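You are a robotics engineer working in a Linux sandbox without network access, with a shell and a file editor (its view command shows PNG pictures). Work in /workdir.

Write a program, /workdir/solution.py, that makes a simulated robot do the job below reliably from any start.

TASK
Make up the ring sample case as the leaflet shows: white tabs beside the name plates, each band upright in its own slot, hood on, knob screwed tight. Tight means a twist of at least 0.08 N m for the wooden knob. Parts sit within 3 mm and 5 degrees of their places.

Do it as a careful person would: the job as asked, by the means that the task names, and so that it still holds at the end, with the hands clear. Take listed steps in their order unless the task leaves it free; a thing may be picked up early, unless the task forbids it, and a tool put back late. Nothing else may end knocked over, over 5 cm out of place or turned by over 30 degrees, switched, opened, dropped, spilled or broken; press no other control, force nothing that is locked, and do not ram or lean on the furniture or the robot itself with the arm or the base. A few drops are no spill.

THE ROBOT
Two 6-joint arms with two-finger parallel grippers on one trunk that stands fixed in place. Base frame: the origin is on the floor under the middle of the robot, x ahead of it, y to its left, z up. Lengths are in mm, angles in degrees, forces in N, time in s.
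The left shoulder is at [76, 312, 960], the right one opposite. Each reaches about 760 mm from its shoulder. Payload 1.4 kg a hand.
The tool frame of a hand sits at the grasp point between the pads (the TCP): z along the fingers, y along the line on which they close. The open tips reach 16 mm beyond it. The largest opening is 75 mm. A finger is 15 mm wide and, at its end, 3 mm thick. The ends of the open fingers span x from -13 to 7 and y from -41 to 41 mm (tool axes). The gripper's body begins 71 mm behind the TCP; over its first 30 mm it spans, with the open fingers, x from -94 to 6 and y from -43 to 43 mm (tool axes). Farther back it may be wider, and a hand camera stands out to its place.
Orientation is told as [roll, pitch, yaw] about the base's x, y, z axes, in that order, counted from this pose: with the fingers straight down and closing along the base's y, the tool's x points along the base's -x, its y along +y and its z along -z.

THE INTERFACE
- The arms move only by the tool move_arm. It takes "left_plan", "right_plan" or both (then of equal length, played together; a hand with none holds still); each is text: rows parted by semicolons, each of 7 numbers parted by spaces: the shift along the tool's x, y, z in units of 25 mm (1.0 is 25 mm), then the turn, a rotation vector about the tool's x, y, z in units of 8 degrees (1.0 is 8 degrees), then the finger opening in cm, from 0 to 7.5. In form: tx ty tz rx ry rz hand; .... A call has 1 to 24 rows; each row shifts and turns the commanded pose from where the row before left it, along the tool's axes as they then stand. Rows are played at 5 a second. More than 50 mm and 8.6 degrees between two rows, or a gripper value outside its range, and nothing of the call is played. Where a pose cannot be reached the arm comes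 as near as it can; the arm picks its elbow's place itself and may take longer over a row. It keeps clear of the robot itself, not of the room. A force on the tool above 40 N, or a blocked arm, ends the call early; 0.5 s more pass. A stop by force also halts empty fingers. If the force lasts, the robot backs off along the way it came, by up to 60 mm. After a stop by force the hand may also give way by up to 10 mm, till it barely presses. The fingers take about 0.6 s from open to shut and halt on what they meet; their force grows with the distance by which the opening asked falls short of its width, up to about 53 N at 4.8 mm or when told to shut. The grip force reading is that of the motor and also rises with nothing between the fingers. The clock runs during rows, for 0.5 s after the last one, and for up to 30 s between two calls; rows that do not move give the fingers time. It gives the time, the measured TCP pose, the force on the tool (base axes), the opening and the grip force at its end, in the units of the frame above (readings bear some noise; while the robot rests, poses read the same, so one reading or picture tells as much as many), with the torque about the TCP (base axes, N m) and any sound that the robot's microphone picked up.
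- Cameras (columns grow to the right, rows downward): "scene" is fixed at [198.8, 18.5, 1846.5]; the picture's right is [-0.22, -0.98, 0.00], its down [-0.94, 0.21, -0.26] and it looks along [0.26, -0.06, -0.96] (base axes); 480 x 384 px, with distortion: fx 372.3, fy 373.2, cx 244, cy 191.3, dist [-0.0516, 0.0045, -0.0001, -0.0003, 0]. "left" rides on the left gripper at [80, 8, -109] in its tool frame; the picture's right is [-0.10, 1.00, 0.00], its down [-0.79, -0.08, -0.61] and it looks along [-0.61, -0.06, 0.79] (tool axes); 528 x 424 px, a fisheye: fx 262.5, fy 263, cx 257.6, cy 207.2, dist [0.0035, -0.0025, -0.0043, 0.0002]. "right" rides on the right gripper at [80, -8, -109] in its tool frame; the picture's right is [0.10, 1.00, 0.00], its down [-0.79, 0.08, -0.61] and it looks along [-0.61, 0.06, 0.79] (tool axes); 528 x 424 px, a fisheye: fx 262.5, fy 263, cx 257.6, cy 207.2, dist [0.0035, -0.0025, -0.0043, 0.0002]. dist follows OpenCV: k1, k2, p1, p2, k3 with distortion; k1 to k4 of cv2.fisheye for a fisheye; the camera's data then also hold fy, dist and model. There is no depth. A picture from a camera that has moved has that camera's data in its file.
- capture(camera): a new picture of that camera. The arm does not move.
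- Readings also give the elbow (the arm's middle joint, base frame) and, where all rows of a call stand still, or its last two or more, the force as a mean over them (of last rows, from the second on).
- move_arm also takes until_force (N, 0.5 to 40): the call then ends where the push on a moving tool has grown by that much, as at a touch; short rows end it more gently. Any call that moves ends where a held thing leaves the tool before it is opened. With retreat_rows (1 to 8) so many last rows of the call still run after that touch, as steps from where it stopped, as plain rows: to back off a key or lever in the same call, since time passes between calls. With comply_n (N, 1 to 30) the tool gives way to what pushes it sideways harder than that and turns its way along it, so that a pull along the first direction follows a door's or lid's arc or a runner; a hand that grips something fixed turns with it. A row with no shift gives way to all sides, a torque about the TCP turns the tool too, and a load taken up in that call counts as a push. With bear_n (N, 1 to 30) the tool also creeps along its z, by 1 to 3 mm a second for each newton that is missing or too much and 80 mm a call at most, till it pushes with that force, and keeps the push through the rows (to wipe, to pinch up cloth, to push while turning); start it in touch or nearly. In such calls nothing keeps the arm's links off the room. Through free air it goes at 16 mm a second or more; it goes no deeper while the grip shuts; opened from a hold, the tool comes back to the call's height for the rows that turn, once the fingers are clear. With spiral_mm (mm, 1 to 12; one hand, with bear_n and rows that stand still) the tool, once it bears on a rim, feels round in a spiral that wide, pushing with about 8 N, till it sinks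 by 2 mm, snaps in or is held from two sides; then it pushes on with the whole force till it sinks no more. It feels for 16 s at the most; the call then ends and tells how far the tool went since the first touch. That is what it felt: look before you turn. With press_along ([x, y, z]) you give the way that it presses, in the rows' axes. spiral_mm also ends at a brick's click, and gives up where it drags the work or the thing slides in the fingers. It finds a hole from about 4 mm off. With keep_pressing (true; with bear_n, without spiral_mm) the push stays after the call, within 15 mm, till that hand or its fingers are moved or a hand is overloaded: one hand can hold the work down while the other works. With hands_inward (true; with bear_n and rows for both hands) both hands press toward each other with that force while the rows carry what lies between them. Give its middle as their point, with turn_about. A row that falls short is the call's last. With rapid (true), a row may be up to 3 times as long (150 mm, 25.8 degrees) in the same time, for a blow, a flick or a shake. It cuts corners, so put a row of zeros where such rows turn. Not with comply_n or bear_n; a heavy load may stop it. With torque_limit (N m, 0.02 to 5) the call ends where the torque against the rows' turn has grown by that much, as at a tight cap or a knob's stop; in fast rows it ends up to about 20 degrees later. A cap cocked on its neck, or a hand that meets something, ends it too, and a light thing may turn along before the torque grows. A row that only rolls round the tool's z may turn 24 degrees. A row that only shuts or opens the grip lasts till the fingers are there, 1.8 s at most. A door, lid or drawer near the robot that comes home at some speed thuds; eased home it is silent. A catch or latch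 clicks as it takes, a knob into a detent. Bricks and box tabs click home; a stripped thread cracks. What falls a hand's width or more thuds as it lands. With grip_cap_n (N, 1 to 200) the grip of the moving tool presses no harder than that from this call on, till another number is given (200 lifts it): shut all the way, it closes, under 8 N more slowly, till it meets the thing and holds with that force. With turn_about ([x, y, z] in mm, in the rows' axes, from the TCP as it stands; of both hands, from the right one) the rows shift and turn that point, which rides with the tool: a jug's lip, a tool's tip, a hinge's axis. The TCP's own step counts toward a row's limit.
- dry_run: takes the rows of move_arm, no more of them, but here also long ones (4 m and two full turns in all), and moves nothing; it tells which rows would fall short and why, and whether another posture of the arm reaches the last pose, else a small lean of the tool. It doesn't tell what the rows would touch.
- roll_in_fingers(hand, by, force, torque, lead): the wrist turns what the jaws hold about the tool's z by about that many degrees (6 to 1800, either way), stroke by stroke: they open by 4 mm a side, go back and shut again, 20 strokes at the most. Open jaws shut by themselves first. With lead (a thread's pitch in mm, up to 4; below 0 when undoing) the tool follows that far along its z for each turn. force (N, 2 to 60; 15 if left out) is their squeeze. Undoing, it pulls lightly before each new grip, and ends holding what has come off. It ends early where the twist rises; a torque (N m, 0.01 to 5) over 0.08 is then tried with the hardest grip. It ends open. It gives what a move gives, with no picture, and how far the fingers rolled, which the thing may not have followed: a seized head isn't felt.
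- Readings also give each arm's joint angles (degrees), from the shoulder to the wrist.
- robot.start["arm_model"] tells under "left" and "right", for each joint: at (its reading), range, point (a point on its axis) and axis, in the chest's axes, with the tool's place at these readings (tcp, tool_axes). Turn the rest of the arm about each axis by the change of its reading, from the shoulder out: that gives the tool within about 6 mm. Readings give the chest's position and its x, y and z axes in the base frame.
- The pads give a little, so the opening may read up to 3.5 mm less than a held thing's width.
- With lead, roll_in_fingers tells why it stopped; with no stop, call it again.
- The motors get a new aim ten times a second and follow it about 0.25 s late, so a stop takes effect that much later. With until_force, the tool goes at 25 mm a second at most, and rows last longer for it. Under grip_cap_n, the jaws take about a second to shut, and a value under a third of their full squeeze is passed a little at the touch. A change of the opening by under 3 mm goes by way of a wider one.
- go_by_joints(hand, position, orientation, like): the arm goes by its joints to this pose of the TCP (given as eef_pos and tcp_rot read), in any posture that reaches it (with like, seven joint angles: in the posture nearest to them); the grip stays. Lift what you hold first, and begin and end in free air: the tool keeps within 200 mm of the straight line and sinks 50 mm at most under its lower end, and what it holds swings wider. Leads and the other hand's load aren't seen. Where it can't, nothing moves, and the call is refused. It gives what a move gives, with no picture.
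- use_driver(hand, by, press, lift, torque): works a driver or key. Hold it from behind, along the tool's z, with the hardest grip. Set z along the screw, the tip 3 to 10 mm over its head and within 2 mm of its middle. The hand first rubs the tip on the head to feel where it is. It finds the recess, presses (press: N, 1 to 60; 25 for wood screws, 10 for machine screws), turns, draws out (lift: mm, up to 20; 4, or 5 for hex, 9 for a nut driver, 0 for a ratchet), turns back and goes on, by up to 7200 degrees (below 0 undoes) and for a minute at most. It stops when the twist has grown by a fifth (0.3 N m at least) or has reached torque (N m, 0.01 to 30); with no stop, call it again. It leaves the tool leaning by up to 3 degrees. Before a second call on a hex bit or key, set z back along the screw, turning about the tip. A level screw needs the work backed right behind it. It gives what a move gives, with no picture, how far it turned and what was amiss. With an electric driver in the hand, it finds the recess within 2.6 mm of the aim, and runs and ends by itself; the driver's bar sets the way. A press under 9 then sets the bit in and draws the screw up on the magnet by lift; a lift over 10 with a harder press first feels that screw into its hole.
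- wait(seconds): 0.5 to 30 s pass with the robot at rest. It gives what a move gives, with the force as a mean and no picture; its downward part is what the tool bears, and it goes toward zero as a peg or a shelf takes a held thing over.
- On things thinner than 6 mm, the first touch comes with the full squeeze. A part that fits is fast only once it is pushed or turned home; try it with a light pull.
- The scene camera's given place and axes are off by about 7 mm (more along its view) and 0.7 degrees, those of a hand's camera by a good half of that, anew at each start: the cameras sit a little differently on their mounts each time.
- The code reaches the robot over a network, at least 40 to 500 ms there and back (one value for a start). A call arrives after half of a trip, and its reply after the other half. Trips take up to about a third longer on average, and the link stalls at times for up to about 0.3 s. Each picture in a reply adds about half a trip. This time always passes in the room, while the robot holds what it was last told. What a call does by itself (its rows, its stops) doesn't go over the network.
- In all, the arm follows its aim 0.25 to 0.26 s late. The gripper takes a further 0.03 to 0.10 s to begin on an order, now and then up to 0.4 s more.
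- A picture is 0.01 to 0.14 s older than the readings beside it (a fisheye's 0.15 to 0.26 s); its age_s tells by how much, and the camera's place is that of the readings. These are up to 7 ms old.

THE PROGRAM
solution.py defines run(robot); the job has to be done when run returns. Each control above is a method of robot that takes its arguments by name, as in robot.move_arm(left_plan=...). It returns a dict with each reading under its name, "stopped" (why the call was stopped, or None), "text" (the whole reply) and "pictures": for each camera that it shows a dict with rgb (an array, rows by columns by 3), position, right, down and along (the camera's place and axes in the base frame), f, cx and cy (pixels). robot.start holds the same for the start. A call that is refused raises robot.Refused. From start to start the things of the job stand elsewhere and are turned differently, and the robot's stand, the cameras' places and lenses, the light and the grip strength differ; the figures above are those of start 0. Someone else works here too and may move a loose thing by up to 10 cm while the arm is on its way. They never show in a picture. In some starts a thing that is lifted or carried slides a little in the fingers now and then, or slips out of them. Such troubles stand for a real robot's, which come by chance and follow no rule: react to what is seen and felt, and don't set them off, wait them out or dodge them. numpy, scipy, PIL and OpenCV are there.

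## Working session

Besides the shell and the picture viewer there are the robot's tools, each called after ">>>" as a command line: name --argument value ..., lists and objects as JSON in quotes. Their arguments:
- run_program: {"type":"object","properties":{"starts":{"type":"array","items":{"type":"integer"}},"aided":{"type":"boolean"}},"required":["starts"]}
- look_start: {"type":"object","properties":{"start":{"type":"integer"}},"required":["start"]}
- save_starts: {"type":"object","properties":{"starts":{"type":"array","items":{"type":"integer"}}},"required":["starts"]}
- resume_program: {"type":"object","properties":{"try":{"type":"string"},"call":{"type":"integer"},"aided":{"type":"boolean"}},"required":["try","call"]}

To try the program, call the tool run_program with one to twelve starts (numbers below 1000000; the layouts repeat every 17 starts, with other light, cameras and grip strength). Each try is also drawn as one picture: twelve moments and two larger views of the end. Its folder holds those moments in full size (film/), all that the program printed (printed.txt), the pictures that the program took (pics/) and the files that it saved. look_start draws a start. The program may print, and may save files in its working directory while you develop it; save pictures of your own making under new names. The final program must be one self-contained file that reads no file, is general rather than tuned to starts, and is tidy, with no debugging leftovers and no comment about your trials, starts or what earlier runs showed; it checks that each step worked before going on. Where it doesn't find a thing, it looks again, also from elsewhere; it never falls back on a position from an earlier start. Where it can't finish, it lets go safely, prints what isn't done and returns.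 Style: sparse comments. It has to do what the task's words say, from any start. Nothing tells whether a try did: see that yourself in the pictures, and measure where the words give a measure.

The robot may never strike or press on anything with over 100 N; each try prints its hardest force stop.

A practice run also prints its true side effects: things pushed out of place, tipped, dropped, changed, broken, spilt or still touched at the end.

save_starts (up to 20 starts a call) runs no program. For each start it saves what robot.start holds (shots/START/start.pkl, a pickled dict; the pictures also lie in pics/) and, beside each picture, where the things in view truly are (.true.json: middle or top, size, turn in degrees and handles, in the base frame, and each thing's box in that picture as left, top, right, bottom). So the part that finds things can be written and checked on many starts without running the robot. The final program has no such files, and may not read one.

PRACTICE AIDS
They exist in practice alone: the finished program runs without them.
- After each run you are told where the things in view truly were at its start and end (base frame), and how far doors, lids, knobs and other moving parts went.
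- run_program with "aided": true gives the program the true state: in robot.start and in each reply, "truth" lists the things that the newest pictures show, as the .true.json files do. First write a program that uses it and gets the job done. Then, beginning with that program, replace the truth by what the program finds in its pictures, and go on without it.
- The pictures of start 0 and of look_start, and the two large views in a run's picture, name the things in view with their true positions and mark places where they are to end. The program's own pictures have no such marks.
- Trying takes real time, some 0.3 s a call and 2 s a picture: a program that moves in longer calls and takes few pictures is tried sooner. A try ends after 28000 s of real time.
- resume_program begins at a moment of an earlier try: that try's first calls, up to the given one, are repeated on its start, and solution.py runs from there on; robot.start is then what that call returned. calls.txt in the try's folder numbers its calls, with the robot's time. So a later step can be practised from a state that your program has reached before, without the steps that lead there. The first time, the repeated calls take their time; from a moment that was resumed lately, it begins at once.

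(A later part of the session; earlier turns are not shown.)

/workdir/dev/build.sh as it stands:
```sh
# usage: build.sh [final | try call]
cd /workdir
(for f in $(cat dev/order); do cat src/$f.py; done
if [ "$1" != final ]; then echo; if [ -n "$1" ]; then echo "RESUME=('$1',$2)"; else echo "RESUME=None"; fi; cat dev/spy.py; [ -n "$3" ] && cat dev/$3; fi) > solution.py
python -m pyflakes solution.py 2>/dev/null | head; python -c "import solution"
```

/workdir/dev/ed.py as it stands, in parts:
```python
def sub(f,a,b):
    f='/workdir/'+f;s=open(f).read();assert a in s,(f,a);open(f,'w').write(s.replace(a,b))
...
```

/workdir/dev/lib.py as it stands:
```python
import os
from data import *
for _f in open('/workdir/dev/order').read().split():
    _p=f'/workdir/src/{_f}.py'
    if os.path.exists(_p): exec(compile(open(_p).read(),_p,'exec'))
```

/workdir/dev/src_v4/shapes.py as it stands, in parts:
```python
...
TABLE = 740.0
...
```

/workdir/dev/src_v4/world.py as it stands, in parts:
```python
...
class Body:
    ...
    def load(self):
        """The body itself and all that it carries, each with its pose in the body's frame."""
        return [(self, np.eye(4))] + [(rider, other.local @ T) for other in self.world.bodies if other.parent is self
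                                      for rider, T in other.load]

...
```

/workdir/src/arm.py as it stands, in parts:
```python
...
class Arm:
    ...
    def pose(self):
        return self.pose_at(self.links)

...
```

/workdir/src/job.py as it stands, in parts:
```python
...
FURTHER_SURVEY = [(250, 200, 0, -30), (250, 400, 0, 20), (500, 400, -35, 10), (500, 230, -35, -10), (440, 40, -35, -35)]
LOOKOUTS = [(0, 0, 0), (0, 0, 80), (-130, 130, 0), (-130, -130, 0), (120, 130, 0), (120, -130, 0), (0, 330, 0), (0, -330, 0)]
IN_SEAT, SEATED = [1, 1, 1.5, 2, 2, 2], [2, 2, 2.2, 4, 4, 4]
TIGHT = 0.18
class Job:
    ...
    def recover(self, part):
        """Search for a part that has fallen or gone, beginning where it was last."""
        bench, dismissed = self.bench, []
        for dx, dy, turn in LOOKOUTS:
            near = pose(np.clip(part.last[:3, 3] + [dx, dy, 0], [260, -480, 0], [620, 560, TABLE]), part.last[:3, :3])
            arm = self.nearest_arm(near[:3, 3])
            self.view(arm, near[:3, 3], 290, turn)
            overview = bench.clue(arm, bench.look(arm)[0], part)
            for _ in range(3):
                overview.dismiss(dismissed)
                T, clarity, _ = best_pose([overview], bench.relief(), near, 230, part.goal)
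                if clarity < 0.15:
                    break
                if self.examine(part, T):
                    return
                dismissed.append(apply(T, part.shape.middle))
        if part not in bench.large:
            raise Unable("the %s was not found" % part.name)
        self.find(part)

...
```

```bash
cd /workdir; cat src/locate.py; cat dev/spy.py; cat dev/x_d1.py; cat dev/p2.py; cat dev/sum.sh
```

```text
# ------------------------------------------------------------ fallen parts

GROUND_STEP = 8.0
GROUND = np.stack(np.meshgrid(np.arange(120, 960, GROUND_STEP), np.arange(-640, 640, GROUND_STEP), TABLE, indexing="ij"), -1)[:, :, 0]


def on_ground(values, points, step=GROUND_STEP):
    """What a map of the table holds under the points."""
    return ndimage.map_coordinates(np.float32(values), np.moveaxis((points - GROUND[0, 0])[..., :2] / step, -1, 0), order=1, mode="nearest")


def hues(rgb):
    """Colours as tint and brightness, weighted so that shade counts little."""
    return np.float32(tint(rgb) + 0.025 * np.log(rgb.sum(-1, keepdims=True) + 20))


@cache
def surface(shape):
    """Points spread over a shape's visible surface, with their area vectors and colour indices."""
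    rng, rows = np.random.default_rng(0), []
    for solid in shape.solids:
        if solid.colour == "glass":
            rows += [(point, 10 * UP, PAINT["brass"]) for point in solid.edges(None)[0] if point[2] == solid.hi[2]]
            continue
        hull = ConvexHull(solid.vertices)
        a, b, c = np.moveaxis(hull.points[hull.simplices], 1, 0)
        patch = shape.radius / 4.5 if shape.radius < 25 else 0.5 * min(shape.radius, 60)
        k = np.searchsorted(np.cumsum(np.linalg.norm(np.cross(b - a, c - a), axis=1)) / 2, np.arange(0, hull.area - 1, patch))
        points = np.einsum("ni,nij->nj", rng.dirichlet([1, 1, 1], len(k)), hull.points[hull.simplices[k]])
        normals = hull.equations[k, :3]
        paints = np.where(normals[:, 2] > 0.99, solid.cast(1e4 * UP, (points - 1e4 * UP) / 1e4 + 1e-12)[1], PAINT[solid.colour])
        keep = (paints != PAINT["hollow"]) & (np.hypot(points[:, 0], points[:, 2]) >= shape.bore)
        rows += zip(points[keep], patch * normals[keep], paints[keep])
        if shape.bore:
            wall = np.abs(normals[:, 1]) < 0.9
            rows += zip(points[wall] * [0.85, 1, 0.85], -0.8 * patch * normals[wall] * [1, 0, 1], paints[wall])
    return [np.array(column) for column in zip(*rows)]


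def resemblance(seen, colour, paint, valid, wanted):
    """How far each pixel departs from its expected colour toward a wanted one, from 0 to 1."""
    expected = hues(cv2.GaussianBlur(np.float32(colour).reshape(seen.shape), (0, 0), 1.3))
    odd = seen - expected
    for k in np.unique(paint[valid]):
        odd[paint == k] -= np.clip(np.median(odd[(paint == k) & valid], 0), -0.03, 0.03)
    odd -= cv2.resize(ndimage.median_filter((odd * valid[..., None])[::8, ::8], (13, 13, 1)), paint.shape[::-1])
    leeway = np.linalg.norm(cv2.morphologyEx(expected, cv2.MORPH_GRADIENT, np.ones((3, 3))), axis=2)
    toward = hues(wanted) - expected
    contrast = np.linalg.norm(toward, axis=2) + 1e-3
    lead = np.sum(odd * toward, 2) / contrast
    aside = np.sqrt(np.maximum(np.sum(odd ** 2, 2) - lead ** 2, 0))
    return valid * np.clip((lead - 0.4 * aside - 0.3 * leeway - 0.12 * contrast) / (0.5 * contrast + 0.005), 0, 1)


class Clue:
    """Where a picture looks like a missing part rather than like what is known to be there."""

    def __init__(self, picture, camera, scene, shape, bare):
        self.picture, self.camera, self.shape = picture, camera, shape
        size = picture.usable.shape
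        rays = picture.rays(np.indices(size)[::-1].reshape(2, -1).T)
        depth, paint, colour = cast(scene, rays, through_glass=False)
        self.rays = rays @ camera[:3, :3].T
        depth = np.minimum(depth, (camera[2, 3] - TABLE) / np.maximum(-self.rays[:, 2], 0.1))
        self.points = camera[:3, 3] + depth[:, None] * self.rays
        paint, usable = paint.reshape(size), picture.usable > 0
        over_table = on_ground(bare, self.points).reshape(size) > 0.5
        foreign = ndimage.binary_opening(usable & (paint == 0) & (likeness(cv2.blur(picture.rgb, (3, 3)), PALETTE[0]) < 0.4), iterations=3)
        foreign = ndimage.binary_propagation(foreign & ~over_table & (shape.radius < 40), mask=foreign)
        valid = usable & over_table & (self.rays[:, 2] < -0.5).reshape(size)
        valid &= ~ndimage.binary_dilation(foreign | np.isin(paint % VEILED, SHINY), iterations=2)
        seen, self.paints = hues(cv2.GaussianBlur(picture.rgb, (0, 0), 0.8)), np.unique(surface(shape)[2])
        grounds = [colour, PALETTE[paint % VEILED + VEILED]][:1 + (shape.colour == "glass")]
        maps = [np.min([resemblance(seen, ground, paint, valid, PALETTE[k]) for ground in grounds], 0)
                * np.clip(6 * picture.rgb.sum(2) / PALETTE[k].sum() - 1, 0, 1) for k in self.paints]
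        self.maps = np.float32(np.dstack(maps + [valid, depth.reshape(size)]))

    def dismiss(self, points):
        for point in points:
            self.maps[(np.linalg.norm((self.points - point)[:, :2], axis=1) < 25).reshape(self.maps.shape[:2]), 0] = 0

    def around(self, poses):
        """For each pose, the area in mm2 that looks like the part in its whole neighbourhood."""
        line = np.linspace(-1.6, 1.6, 13) * min(self.shape.radius, 25)
        cells = np.stack(np.meshgrid(line, line, 0), -1).reshape(-1, 3) + carried(poses, self.shape.middle[None])
        like = self.picture.sample(self.picture.project(apply(inv(self.camera), cells)), cv2.blur(self.maps[..., 0], (7, 7)))
        return like.sum(1) * (line[1] - line[0]) ** 2

    def support(self, poses, blur=0.3):
        """For each pose, the area in mm2 that speaks for it, and the area that would if it showed clearly."""
        points, areas, paints = surface(self.shape)
        P = carried(inv(self.camera) @ poses, points)
        distance = np.linalg.norm(P, axis=-1)
        maps = cv2.GaussianBlur(cv2.dilate(self.maps, None, iterations=int(0.9 * blur)), (0, 0), blur)
        maps = self.picture.sample(self.picture.project(P), maps)
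        sight = -P / distance[..., None] @ (self.camera[:3, :3].T @ poses[:, :3, :3])
        facing = np.maximum(np.sum(areas * sight, -1), 0) * (distance < maps[..., -1] + 2)
        if self.shape.bore:
            chord = -2 * np.sum((points * sight)[..., ::2], -1) / np.sum(sight[..., ::2] ** 2, -1)
            facing *= (chord < 2) | (np.abs(points[:, 1] + chord * sight[..., 1]) > self.shape.hi[1])
        like = maps[:, np.arange(len(paints)), np.searchsorted(self.paints, paints)]
        telling = np.clip(2 * poses[:, 2, :3] @ areas.T / np.linalg.norm(areas, axis=1), 0.6, 1)
        found = np.sum(facing * like, 1)
        return found, np.sum(facing * maps[..., -2] * telling, 1) + 0.7 * np.maximum(self.around(poses) - 1.2 * found, 0)


def best_pose(clues, relief, last, span, seat):
    """Search around a part's last pose; gives the best one, how clearly the part shows there and whether that is its seat."""
    rng, shape, count = np.random.default_rng(0), clues[0].shape, 3000
    centre = apply(last, shape.middle)
    points, areas, _ = surface(shape)
    feet = np.vstack([points[::4], shape.vertices[::1 + len(shape.vertices) // 60], shape.vertices[:8]])

    def jitter(poses, shift, turn):
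        n = len(poses)
        scale = rng.uniform(0.2, 1, (n, 1))
        turns = rng.normal(0, turn, (n, 3)) * scale * np.where((rng.random(n) < 0.25) | askew(poses), 1, UP[:, None]).T
        moved = poses.copy()
        moved[:, :3, :3] = Rotation.from_rotvec(turns, degrees=True).as_matrix() @ poses[:, :3, :3]
        moved[:, :3, 3] += rng.normal(0, shift, (n, 3)) * scale + (poses - moved)[:, :3, :3] @ shape.middle
        return moved

    def gaps(poses):
        """The least height above what lies below: of the whole part, and of its worst supported half."""
        P = carried(poses, feet)
        height = P[..., 2] - relief(P)
        ways = np.dstack([poses[:, :2, :3], -poses[:, :2, :3]])
        along = (P - carried(poses, shape.middle[None]))[..., :2] @ (ways / (np.linalg.norm(ways, axis=1, keepdims=True) + 0.01))
        return height.min(1), np.max(np.min(height[..., None] + 3 * np.maximum(-along, 0), 1), 1)

    def askew(poses):
        return np.max(np.abs(poses[:, 2, :3]), axis=1) < 0.99999

    def merit(poses, blur, sure=False):
        (found, sought), (least, afloat) = np.mean([clue.support(poses, blur) for clue in clues], 0), gaps(poses)
        doubt = (np.maximum(afloat, 0) + np.maximum(-least, 0)) / (9 + shape.radius / 5) / (1 + blur) + askew(poses) / shape.radius
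        return found * np.exp(-doubt * (not sure) - np.sum((poses[:, :2, 3] - centre[:2]) ** 2, 1) / 220 ** 2) - 0.25 * sought

    if shape.radius > 40:
        stances = [pose(R=rz(heading(last) + turn)) for turn in rng.normal(0, 3000 / shape.radius, 200)]
    else:
        stances = [pose(R=rz(turn) @ R) for turn in range(0, 360, 10) for R in (rx(0), rx(0), rx(90), rx(50), rx(180))]
    poses = np.array(stances)[rng.integers(len(stances), size=count)]
    weights = np.hstack([clue.maps[..., 0].ravel() ** 2 * (np.linalg.norm((clue.points - centre)[:, :2], axis=1) < span) for clue in clues])
    which, pixel = np.divmod(rng.choice(len(weights), count, p=(weights + 1e-12) / np.sum(weights + 1e-12)), len(clues[0].rays))
    spots, rays = np.array([(clues[i].points[k], clues[i].rays[k]) for i, k in zip(which, pixel)]).transpose(1, 0, 2)
    anchors = points[np.argmax(rng.random((count, len(points))) * (poses[:, 2, :3] @ areas.T > 0.1), axis=1)]
    poses[:, :3, 3] = spots - np.einsum("nij,nj->ni", poses[:, :3, :3], anchors)
    poses[:, :3, 3] -= rays / rays[:, 2:] * (gaps(poses)[0] + rng.choice([0, 0, 9], count))[:, None]
    for stage in range(14):
        fine = 0.87 ** stage
        poses = poses[np.argsort(-merit(poses, 3 * fine ** 1.3))]
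        poses = np.vstack([poses[askew(poses) == kind][:int(80 * fine ** 1.5)] for kind in (False, True)])
        poses = np.vstack([poses, jitter(poses[rng.integers(len(poses), size=500)], 4 * fine, 100 * fine / shape.radius ** 0.5)])
    seated = np.array([shifted(seat, shift) for shift in rng.uniform(-1.2, 1.2, (80, 3))])
    k = np.argmax(np.append(merit(poses, 0.3), merit(seated, 0.3, True) * (1 + 3.5 / shape.radius)))
    best = np.vstack([poses, seated])[k]
    found, sought = np.mean([clue.support(best[None]) for clue in clues], 0)[:, 0]
    return best, found / (sought + 0.02 * np.linalg.norm(areas, axis=1).sum()), k >= len(poses)


def right_way_up(clues, T):
    """A plate is nearly square; its name is written along the top edge of both faces."""
    variants = [T @ about(np.array([0, 0, 14]), ry(turn)) for turn in range(0, 360, 90)]

    def ink(T):
        total = 0.025 * T[2, 2]
        for clue in clues:
            eye = apply(inv(T), clue.camera[:3, 3]) - [0, 0, 14]
            face = np.stack(np.meshgrid(np.arange(-11, 11.1, 0.5), 2 * np.sign(eye[1]), np.arange(3, 25.1, 0.5)), -1)[0]
            light = np.log(clue.picture.sample(clue.picture.project(apply(inv(clue.camera) @ T, face))).sum(2) + 20)
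            dark = cv2.morphologyEx(cv2.blur(light, (2, 2)), cv2.MORPH_BLACKHAT, np.ones((15, 15)))
            total += dark[10:-10, -10:-2].mean() * (abs(eye[1]) > 0.6 * np.linalg.norm(eye)) / len(clues)
        return total

    return max(variants, key=ink)

# ---- dev instrumentation
import pickle, contextlib, time, sys, types, traceback
np.set_printoptions(precision=1, suppress=True, linewidth=200)
def _overlay(W,a,p,bodies,sc=2):
    im=np.clip(cv2.resize(p.rgb,None,fx=sc,fy=sc,interpolation=cv2.INTER_CUBIC),0,255);cam=a.camera;S=W.scene(cam)
    for b in bodies:
        if not b.known: continue
        for so in b.shape.solids:
            T=inv(cam)@b.pose;m=Matches(p,so,T,S,3);r,w,P,J=m.residuals(T,1.2)
            for x,ww in zip(p.project(P),w/m.trust): cv2.circle(im,(int((x[0]+.5)*sc),int((x[1]+.5)*sc)),1,(0,255,255) if ww>.3 else (255,0,0),-1)
    return im
class _Spy:
    def __init__(s,r): s.r=r;s.start=r.start;s.n=RESUME[1] if RESUME else 0;s.Refused=r.Refused
    def __getattr__(s,k):
        def f(**kw):
            try: o=getattr(s.r,k)(**kw);s.n+=1
            except s.Refused as e: print('   # REFUSED',s.n,k,str(e)[:150]);raise
            ex=[l[:150] for l in o['text'].split('\n') if not l.startswith(('left_','right_','chest','time','head pan','left joints','right joints'))]
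            if k!='capture' and ex: print('   #',s.n,k,ex)
            return o
        return f
_S={}
def _short(b): return ''.join(w[0] for w in b.name.split()[:-1] if w!='gold')+b.name.split()[-1]
def _wrap(cls,name,post=None,pre=None):
    f=getattr(cls,name)
    def g(s,*a,**k):
        c=pre(s,*a,**k) if pre else None
        r=f(s,*a,**k)
        if post: post(s,r,c,*a,**k)
        return r
    setattr(cls,name,g)
def _fit(s,r,c,*a): _S['v']=r
def _rel(b,tag):
    if hasattr(b,'seat') and b.known and b.holder.known:
        m=min((np.append(D[:3,3],rotvec(D[:3,:3])) for D in inv(b.holder.pose@b.seat)@b.pose@b.kind.twins),key=np.linalg.norm)
        if np.linalg.norm(m[:3])<30: print('     '+tag,m)
def _prelook(s,arm,*focus):
    _S.pop('v',0);W=s.world
    A={k:v for k,v in arm.__dict__.items() if k in ('side','mount','gain','q','lag','gap','aim','opening')}
    pickle.dump(dict(arm=A,x=W.x,P=W.P.astype(np.float32),bare=s.bare,bodies=[(getattr(b.parent,'name',getattr(b.parent,'side',None)),b.rest) for b in W.bodies],held=arm.held and arm.held.name,focus=[b.name for b in focus]),open('l%04d.pkl'%(_S['r'].n+1),'wb'))
    return arm.pose
def _look(s,r,c,arm,*focus):
    v=_S.get('v',{});n=_S['r'].n
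    print(' look',n,arm.side[0],'corr',difference(arm.pose,c)[:3],' '.join('%s:%.2f'%(_short(b),x) for b,x in v.items()),*(['held',s.world.x[arm.held.block],'gap',arm.gap] if arm.held else []))
    if focus: _rel(focus[-1],'rel')
    cv2.imwrite('o%04d.jpg'%n,_overlay(s.world,arm,r[0],set(v)|set(focus))[:,:,::-1].astype(np.uint8),[1,80])
def _ck(job,part,tag="====="):
    for o in [job]+job.arms: o.robot=None
    pickle.dump(job,open('ck%d.pkl'%_S['r'].n,'wb'))
    for o in [job]+job.arms: o.robot=_S['r']
    print(tag,part.name,'call',_S['r'].n,'t %.0f'%max(a.reply['time'] for a in job.arms),'cpu %.0f'%time.process_time())
_wrap(Bench,'fit',_fit)
_wrap(Bench,'look',_look,_prelook)
_wrap(Arm,'glide',lambda s,r,c,*a,**k:s.held and 'push' in k and _rel(s.held,'enc1'),lambda s,*a,**k:s.held and k.get('push')==1.5 and _rel(s.held,'enc0'))
_wrap(Job,'tighten',None,lambda s:_ck(s,s.bench.case))
_wrap(Bench,'seek',lambda s,r,c,arm,p,b,*a,**k:s.last and print('   seek',b.name,r,'%.2f'%s.last[0],*s.last[1:]),lambda s,*a,**k:setattr(s,'last',None))
_wrap(Arm,'settle',lambda s,r,c,T,*a,**k:(_S['r'].n-c[0]>3 or not r) and print('   settle',r,_S['r'].n-c[0],c[1],'->',difference(s.within_reach(T),s.pose)),lambda s,T,*a,**k:(_S['r'].n,difference(s.within_reach(T),s.pose)))
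_wrap(Arm,'fingers',lambda s,r,c,o,**k:o==0 and print('   grip',s.gap,s.reply[s.side+'_finger_force'],'q',s.q))
_wrap(Job,'install',None,_ck)
_wrap(Job,'stroke',lambda s,r,c,arm,*a:print('   stroke %.0f'%r,arm.reply[arm.side+'_moment']))
_wrap(Job,'twist_felt',lambda s,r,c,arm:print('   felt %.3f'%r))
_wrap(Store,'assign',lambda s,r,c:s.looks.any() and print('   assign',[(_short(p),*map(int,p.rest[:2,3])) for p in s.parts if p.parent is s.body]))
def _pickup(s,r,c):
    if not r[1]: return
    arm,g,direct=r;T=s.part.pose@g.tool
    print('  plan',arm.side,'w',g.width,'direct' if direct else 'DETOUR','at',s.part.middle,'rpy',to_rpy(T[:3,:3]),'lean %.1f'%arm.solve(T)[1],'room %.1f'%s.room.clearance(T,g.width+8),'cpu %.0f'%(time.process_time()-c))
_wrap(Route,'pickup',_pickup,lambda s:time.process_time())
_wrap(Route,'stop',lambda s,r,c,arm:print('  stop',r[:3,3],'up',r[2,:3],'rpy',to_rpy((r@inv(s.part.local))[:3,:3])))
_bp=best_pose
def best_pose(clues,*a):
    r=_bp(clues,*a);print('   pose',len(clues),apply(r[0],clues[0].shape.middle),'up',r[0][2,:3],'clarity %.2f'%r[1],'SEAT'*int(r[2]));return r
_wrap(Job,'recover',None,lambda s,p:_ck(s,p,'  -- recover'))
_wrap(Job,'inspect',None,lambda s:print('===== inspect'))
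_M=[]
def _mv(kind): return lambda s,r,c,x,*a,**k:_M.append(dict(kind=kind,n=_S['r'].n,side=s.side,q0=c[0],l0=c[1],a0=c[2],st=c[3],x=np.array(x),q=s.q,l=s.links,a=s.aim,held=s.held and s.held.name,k=k,raw=[s.reply[s.side+x] for x in ('_joint angles','_eef_pos','_tcp_rot')],F=s.reply[s.side+'_contact_force'],M=s.reply[s.side+'_moment']))
for _k in ('nudge','drive'): _wrap(Arm,_k,_mv(_k),lambda s,*a,**k:(s.q,s.links,s.aim,s.stiction.copy()))
_wrap(Arm,'resync',lambda s,r,c:np.abs(s.q-c).max()>1 and print('   resync moved',s.q-c),lambda s:s.q)
_wrap(Route,'slide',lambda s,r,c,arm:print('  slide',to_rpy(r[0][:3,:3]),r[1]))
_run=run
def run(robot):
    m=sys.modules[World.__module__]=types.ModuleType('m');m.__dict__.update(globals())
    _S['r']=r=_Spy(robot)
    with contextlib.redirect_stdout(open('out.txt','w',buffering=1)):
        try:
            if RESUME:
                job=pickle.load(open('/workdir/runs/%s/ck%d.pkl'%RESUME,'rb'))
                for o in [job]+job.arms: o.robot=r
                job.work();job.withdraw()
            else: _run(r)
        except Exception: print(traceback.format_exc())
        pickle.dump(_M,open('moves.pkl','wb'))
        print('END',r.n,'cpu %.0f'%time.process_time())
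DROP=dict(band=.25,plate=.45,hood=.4,knob=.5,bar=.25)

# ---- practice harness: opens the fingers mid-carry
_D={'due':None,'rng':None,'count':{}}
def _chance(part):
    return DROP.get(part.name.split()[-1],0)*(_D['count'].get(part.name,0)<1)
def _hold(s,r,c,arm,part,*a):
    if _D['rng'] is None: _D['rng']=np.random.default_rng(int(abs(sum(s.robot.start['left_eef_pos']))*1000)+_S['r'].n)
    _D['due']=int(_D['rng'].integers(7,42)) if _D['rng'].random()<_chance(part) else None;_D['arm']=arm
_wrap(Job,'hold',_hold)
def _move_arm(s,**kw):
    f=_Spy.__getattr__(s,'move_arm');arm=_D.get('arm');key=arm and arm.side+'_plan'
    if _D['due'] is None or key not in kw or not arm.held: return f(**kw)
    rows=[r.split() for r in kw[key].split(';')];k=_D['due']
    if k>=len(rows): _D['due']-=len(rows);return f(**kw)
    _D['due']=None;_D['count'][arm.held.name]=1
    rows=(rows+[['0']*7]*3)[:k+3]
    for r in rows[k:]: r[6]='%.2f'%((arm.gap+9)/10)
    f(**{key:';'.join(' '.join(r) for r in rows)})
    print('  INJECTED DROP of',arm.held.name)
    o=f(**{key:'0 0 0 0 0 0 0;0 0 0 0 0 0 0'});o['stopped']='the held thing left the tool';return o
_Spy.move_arm=_move_arm
from rp import *
for run in sys.argv[1:]:
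    ns=looks(run)
    b,a=state(run,ns[14])
    for st in b.stores: st.assign()
    for p in [*b.bars.values(),*b.plates,*b.bands,b.hood,b.knob]:
        if p.known:
            t=time.time();r=Route(b,b.arms,p);arm,g,d=r.pickup()
            print(p.name,arm.side,g.width,d,'%.1f'%(time.time()-t))
        p.put(p.holder,p.seat,planar(1,1))
for d in /workdir/runs/$1_*; do echo "== $(basename $d)"; grep -E "Trying|Stopped|Traceback|Error|END|INJECT|REFUSED|slide|felt 0" $d/out.txt | sed 's/ gold//g; s/Trying again: the/-/; s/ out of the fingers//; s/INJECTED DROP of/DROP/' | cut -c1-90 | uniq -c | sed 's/^ *1 //; s/^ *//' | tr '\n' ';' | cut -c1-${2:-900}; echo; done
```

```bash
cd /workdir; sh dev/build.sh; cd dev; cat rp.py; OMP_NUM_THREADS=1 python p2.py 021_start68 021_start72 2>&1 | tail -50
```

```text
from lib import *
import glob,json,time,sys
np.set_printoptions(precision=1, suppress=True, linewidth=200)
def rawpic(run,n):
    d='/workdir/runs/'+run
    caps=[int(l.split()[0]) for l in open(d+'/calls.txt') if l.split()[-1]=='capture']
    fs=sorted([f for f in glob.glob(d+'/pics/*.png')],key=lambda f:int(os.path.basename(f).split('_')[0]))
    f=fs[len(fs)-len(caps)+caps.index(n)] if len(fs)>=len(caps)-caps.index(n) else None
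    j=json.load(open(f[:-4]+'.json'));j['rgb']=cv2.imread(f)[:,:,::-1].copy();return j
def old(run,n):
    l=pickle.load(open('/workdir/runs/%s/l%04d.pkl'%(run,n),'rb'))
    p=Picture(rawpic(run,n));p.gap=l['gap'];mask_gripper(p,l['mount']);p.rgb=p.rgb*l['gain'].astype(np.float32)
    return l,p
class Stub:
    known=True;held=None
    def __init__(s,W,l,p):
        s.world=W;s.mount=l['mount'];s.T=l['camera']@inv(s.mount);s.b=W.add([2,2,2,.6,.6,.6]);s.p=p;s.gap=l['gap']
    pose=property(lambda s:s.T@twist(s.world.x[s.b]))
    camera=property(lambda s:s.pose@s.mount)
    def sensitivity(s):
        S=np.zeros((6,len(s.world.x)));S[:,s.b]=adjoint(s.pose);return S
    def capture(s): return s.p
    def prepare(s,p): return p
def oldstate(run,n):
    l,p=old(run,n);b=Bench();a=Stub(b.world,l,p)
    for x in b.world.bodies:
        if x.name not in l['poses']: continue
        T=l['poses'][x.name]
        if x.name==l['held']: x.put(a,inv(a.pose)@T,[1,.3,1,1,1,1]);a.held=x
        elif isinstance(x,Part) and x.holder.known and np.linalg.norm((x.holder.pose@x.seat-T)[:3,3])<8: x.put(x.holder,inv(x.holder.pose)@T,[.2]*6)
        else: x.put(None,T,planar(1,.5))
    return b,a,p
def overlay(W,a,p,bodies,sc=2):
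    im=np.clip(cv2.resize(p.rgb,None,fx=sc,fy=sc,interpolation=cv2.INTER_CUBIC),0,255);cam=a.camera;S=W.scene(cam)
    for b in bodies:
        for so in b.shape.solids:
            T=inv(cam)@b.pose;m=Matches(p,so,T,S,3);r,w,P,J=m.residuals(T,1.2)
            for x,ww in zip(p.project(P),w/m.trust): cv2.circle(im,(int((x[0]+.5)*sc),int((x[1]+.5)*sc)),1,(0,255,255) if ww>.3 else (255,0,0),-1)
    return im
class Replay(Arm):
    def read(s,r): s.q=np.zeros(6)
class _R: start=None
def state(run,n):
    l=pickle.load(open('/workdir/runs/%s/l%04d.pkl'%(run,n),'rb'));b=Bench();W=b.world
    A={h:Replay(_R,W,h) for h in SHOULDER};a=A[l['arm']['side']];a.__dict__.update(l['arm']);N={x.name:x for x in W.bodies}
    W.x,W.P,b.bare=l['x'].copy(),l['P'].astype(float),l['bare']
    for x,(p,r) in zip(W.bodies,l['bodies']): x.parent,x.rest={**N,**A}.get(p),r
    a.held=N.get(l['held']);b.N=N;b.focus=[N[k] for k in l['focus']];b.arms=list(A.values());b.l=l
    def cap(): p=Picture(rawpic(run,n));p.gap=a.gap;return p
    a.capture=cap;return b,a
def looks(run): return sorted(int(f[-8:-4]) for f in glob.glob('/workdir/runs/%s/l*.pkl'%run))
green bar right 30 True 0.2
red bar left 30 True 0.2
blue bar left 30 True 0.2
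white gold plate right 4 True 0.1
yellow gold plate right 4 True 0.1
rose gold plate right 4 True 0.1
wide rose gold band left 8.0 True 0.2
medium rose gold band left 5.5 True 0.2
narrow rose gold band left 3.0 True 0.2
wide yellow gold band left 8.0 True 0.2
medium yellow gold band left 5.5 True 0.2
narrow yellow gold band left 3.0 True 0.2
wide white gold band left 8.0 True 0.2
medium white gold band left 5.5 True 0.2
narrow white gold band left 3.0 True 0.2
hood right 6 True 0.2
knob right 26 True 0.7
green bar right 30 True 0.1
red bar left 30 True 0.1
blue bar left 30 True 0.2
white gold plate right 4 True 0.0
yellow gold plate right 4 True 0.0
rose gold plate right 4 True 0.0
wide rose gold band left 8.0 True 0.2
medium rose gold band left 5.5 True 0.1
narrow rose gold band left 3.0 True 0.1
wide yellow gold band left 8.0 True 0.1
medium yellow gold band left 5.5 True 0.1
narrow yellow gold band left 21 False 2.7
wide white gold band left 8.0 True 0.2
medium white gold band left 5.5 True 0.2
narrow white gold band left 21 False 2.5
hood right 6 True 0.1
knob right 26 True 0.7
```

```bash
cd /workdir/dev; cat ed.py; python - <<'E'
import json
L=json.load(open('layouts.json'))
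print(type(L), list(L.keys())[:3] if isinstance(L,dict) else len(L))
k=list(L.keys())[0] if isinstance(L,dict) else 0
print(json.dumps(L[k])[:900])
E
cat ../src/world.py
```

```text
def sub(f,a,b):
    f='/workdir/'+f;s=open(f).read();assert a in s,(f,a);open(f,'w').write(s.replace(a,b))
def cut(f,a,b,new):
    f='/workdir/'+f;s=open(f).read();i=s.index(a);j=s.index(b,i) if b else len(s);open(f,'w').write(s[:i]+new+s[j:])
<class 'dict'> ['0', '1', '2']
{"wooden case base": {"name": "wooden case base", "centre": [467.0, 6.0, 750.0], "size": [200.0, 172.0, 20.0], "yaw": -86.0, "tilt": 0, "foot_top_z": [740.0, 760.0]}, "blue velvet bar": {"name": "blue velvet bar", "centre": [401.0, 269.0, 750.0], "size": [120.0, 30.0, 20.0], "yaw": -102.0, "tilt": 0, "foot_top_z": [740.0, 760.0]}, "rose gold name plate": {"name": "rose gold name plate", "centre": [579.0, -316.0, 760.0], "size": [30.0, 4.0, 28.0], "yaw": -91.0, "tilt": 0, "foot_top_z": [746.0, 774.0]}, "medium rose gold band": {"name": "medium rose gold band", "centre": [601.0, 366.0, 756.0], "size": [21.0, 21.0, 6.0], "yaw": -100.0, "tilt": 90, "foot_top_z": [743.0, 769.0]}, "wide rose gold band": {"name": "wide rose gold band", "centre": [539.0, 259.0, 756.0], "size": [21.0, 21.0, 8.0], "yaw": -100.0, "tilt": 90, "foot_top_z": [743.0, 769.0]}, "red velvet bar": {"name": "red velvet bar"


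# ------------------------------------------------------------- world model

def adjoint(T):
    """Turns a small twist in the frame T into one in the base frame."""
    R = T[:3, :3]
    return np.block([[R, np.radians(np.cross(T[:3, 3], R.T).T)], [np.zeros((3, 3)), R]])


def planar(shift, turn):
    return np.array([shift, shift, 0, 0, 0, turn], float)


class Body:
    """A thing whose pose is estimated relative to what carries it: the table, another body or a hand."""

    def __init__(self, world, name, shape):
        self.world, self.name, self.shape = world, name, shape
        self.block = world.add(np.zeros(6))
        self.parent = self.rest = self.last = None
        world.bodies.append(self)

    def put(self, parent, rest, sigma):
        self.parent, self.rest = parent, rest
        self.world.fade(self.block, 0, sigma)

    def forget(self):
        self.last = self.pose if self.known else self.last
        self.parent = self.rest = None

    def loosen(self, sigma):
        self.world.P[self.block, self.block] += np.diag(np.square(sigma))

    @property
    def known(self):
        return self.rest is not None and (self.parent is None or self.parent.known)

    @property
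    def carriers(self):
        """The body itself and the bodies under it, down to the one on the table."""
        return [self] + (self.parent.carriers if isinstance(self.parent, Body) else [])

    @property
    def load(self):
        """The body itself and all that it carries, each with its pose in the body's frame."""
        return [(self, np.eye(4))] + [(rider, other.local @ T) for other in self.world.bodies if other.parent is self
                                      for rider, T in other.load]

    @property
    def local(self):
        return self.rest @ twist(self.world.x[self.block])

    @property
    def pose(self):
        return self.parent.pose @ self.local if self.parent else self.local

    @property
    def middle(self):
        return apply(self.pose, self.shape.middle)

    def sensitivity(self):
        S = self.parent.sensitivity() if self.parent else np.zeros((6, len(self.world.x)))
        S[:, self.block] = adjoint(self.pose)
        return S


class World:
    """A Kalman filter over the arms' calibration and the poses of all things, fed by edges in pictures."""

    def __init__(self):
        self.x, self.P = np.zeros(0), np.zeros((0, 0))
        self.bodies = []

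    def add(self, sigma):
        block = slice(len(self.x), len(self.x) + len(sigma))
        self.x, self.P = np.pad(self.x, (0, len(sigma))), np.pad(self.P, (0, len(sigma)))
        self.fade(block, 0, sigma)
        return block

    def fade(self, block, keep, sigma):
        self.x[block] *= keep
        self.P.T[:, block] *= keep
        self.P[:, block] *= keep
        self.P[block, block] += np.diag((1 - np.square(keep)) * np.square(sigma))

    def scene(self, camera, without=()):
        return [(body.shape, inv(camera) @ body.pose) for body in self.bodies if body.known and body not in without]

    def _solve(self, prior, H, g):
        P = np.linalg.solve(np.eye(len(prior)) + self.P @ H, self.P)
        self.x = prior + P @ (g + H @ (self.x - prior))
        return (P + P.T) / 2

    def _offset(self, arm, body):
        """The gradient of the body's twist in the camera's frame."""
        return adjoint(inv(arm.camera)) @ (body.sensitivity() - arm.sensitivity())

    def spread(self, arm, body):
        """The angle, in radians, by which the body's outline may be off as the camera sees it."""
        G, middle = self._offset(arm, body), apply(inv(arm.camera), body.middle)
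        swing = np.cross(middle, G[:3].T + np.radians(np.cross(G[3:].T, middle))).T / (middle @ middle)
        G = np.vstack([swing, np.radians(G[3:]) * 0.7 * body.shape.radius / np.linalg.norm(middle)])
        return np.sqrt(np.linalg.eigvalsh(G @ self.P @ G.T)[-1])

    def sighted(self, arm, body, T):
        """Take in that the body appears at T; false if the uncertainty is too small to explain that."""
        point = apply(T, body.shape.middle)
        ray, S = point - arm.camera[:3, 3], body.sensitivity() - arm.sensitivity()
        shift = S[:3] + np.radians(np.cross(S[3:].T, point)).T
        G = np.vstack([shift[:2] - np.outer(ray[:2] / ray[2], shift[2]), S[5]])
        miss = np.append((point - body.middle)[:2], rotvec(T[:3, :3] @ body.pose[:3, :3].T)[2])
        weight = np.linalg.inv(G @ self.P @ G.T + np.diag([16, 16, 25]))
        if miss @ weight @ miss > 14:
            return False
        gain = self.P @ G.T @ weight
        self.x, self.P = self.x + gain @ miss, self.P - gain @ G @ self.P
        return True

    def tie(self, arm, body):
        """Let a body that was placed by an arm's pictures share that arm's errors."""
        A = np.eye(len(self.x))
        A[body.block] += np.linalg.solve(adjoint(body.pose), arm.sensitivity())
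        self.P = A @ self.P @ A.T

    def save(self):
        return self.x.copy(), self.P.copy(), [(body.parent, body.rest) for body in self.bodies]

    def restore(self, saved):
        self.x, self.P = saved[0].copy(), saved[1].copy()
        for body, place in zip(self.bodies, saved[2]):
            body.parent, body.rest = place

    def fit(self, arm, picture, bodies):
        """Bring the bodies' edges onto the picture's; tells for each how well it fits, if enough of it shows."""
        prior = self.x.copy()
        widest = {body: np.clip(2.5 * picture.focal[0] * self.spread(arm, body) + 3, 5, 22) for body in bodies}
        for share in (1, 0.55, 0.3, 0) if max(widest.values()) > 10 else (1, 0.5, 0):
            camera = arm.camera
            scene = self.scene(camera)
            reach = {body: max(3, round(share * widest[body])) for body in bodies}
            matches = {body: [Matches(picture, solid, inv(camera) @ body.pose, scene, reach[body])
                              for solid in body.shape.solids] for body in bodies}
            offsets = {body: self._offset(arm, body) for body in bodies}
            for tightness in (0.8, 0.55, 0.4, 0.3):
                H, g, camera = np.zeros_like(self.P), np.zeros_like(self.x), arm.camera
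                for body in bodies:
                    T, G, scale = inv(camera) @ body.pose, offsets[body], tightness * reach[body]
                    for match in matches[body]:
                        miss, weight, P, J = match.residuals(T, scale)
                        J = np.hstack([J, np.radians(np.cross(P, J))])
                        weighted = J.T * weight / (match.variance * max(1, scale))
                        H += G.T @ (weighted @ J) @ G
                        g += G.T @ (weighted @ miss)
                covariance = self._solve(prior, H, g)
        self.P = covariance
        return {body: self._agreement(matches[body], inv(arm.camera) @ body.pose) for body in bodies
                if sum(len(match.points) for match in matches[body]) > 5 + 0.3 * body.shape.radius}

    @staticmethod
    def _agreement(matches, T):
        """The share of edge points that found their edge, along the direction in which it is least."""
        found, sought = 1.2 * np.eye(2), 2 * np.eye(2)
        for match in matches:
            _, weight, _, J = match.residuals(T, 1.5)
            J = J[:, :2] / np.linalg.norm(J[:, :2], axis=1, keepdims=True)
            found += J.T * weight @ J
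            sought += J.T * match.trust @ J
        return np.linalg.eigvals(np.linalg.solve(sought, found)).real.min()
```

```bash
cd /workdir/dev; python - <<'E'
from ed import *
sub('src/job.py','''LOOKOUTS = [(0, 0, 0), (0, 0, 80), (-130, 130, 0), (-130, -130, 0), (120, 130, 0), (120, -130, 0), (0, 330, 0), (0, -330, 0)]
''','''NEARBY = [(0, 0, 0), (0, 0, 80), (-130, 130, 0), (-130, -130, 0), (120, 130, 0), (120, -130, 0)]
EVERYWHERE = [(x, y, 40) for x in (260, 450, 650) for y in (-440, -220, 0, 220, 440)]
''')
sub('src/job.py','''        bench, dismissed = self.bench, []
        for dx, dy, turn in LOOKOUTS:
            near = pose(np.clip(part.last[:3, 3] + [dx, dy, 0], [260, -480, 0], [620, 560, TABLE]), part.last[:3, :3])
''','''        bench, dismissed, last = self.bench, [], part.last[:3, 3] * [1, 1, 0]
        for x, y, turn in [*(last + NEARBY), *sorted(EVERYWHERE, key=lambda place: np.linalg.norm(place - last))]:
            near = pose([np.clip(x, 260, 650), np.clip(y, -480, 560), TABLE], part.last[:3, :3])
''')
E
cd ..; sh dev/build.sh "" "" x_d1.py
```

```text
(no output)
```

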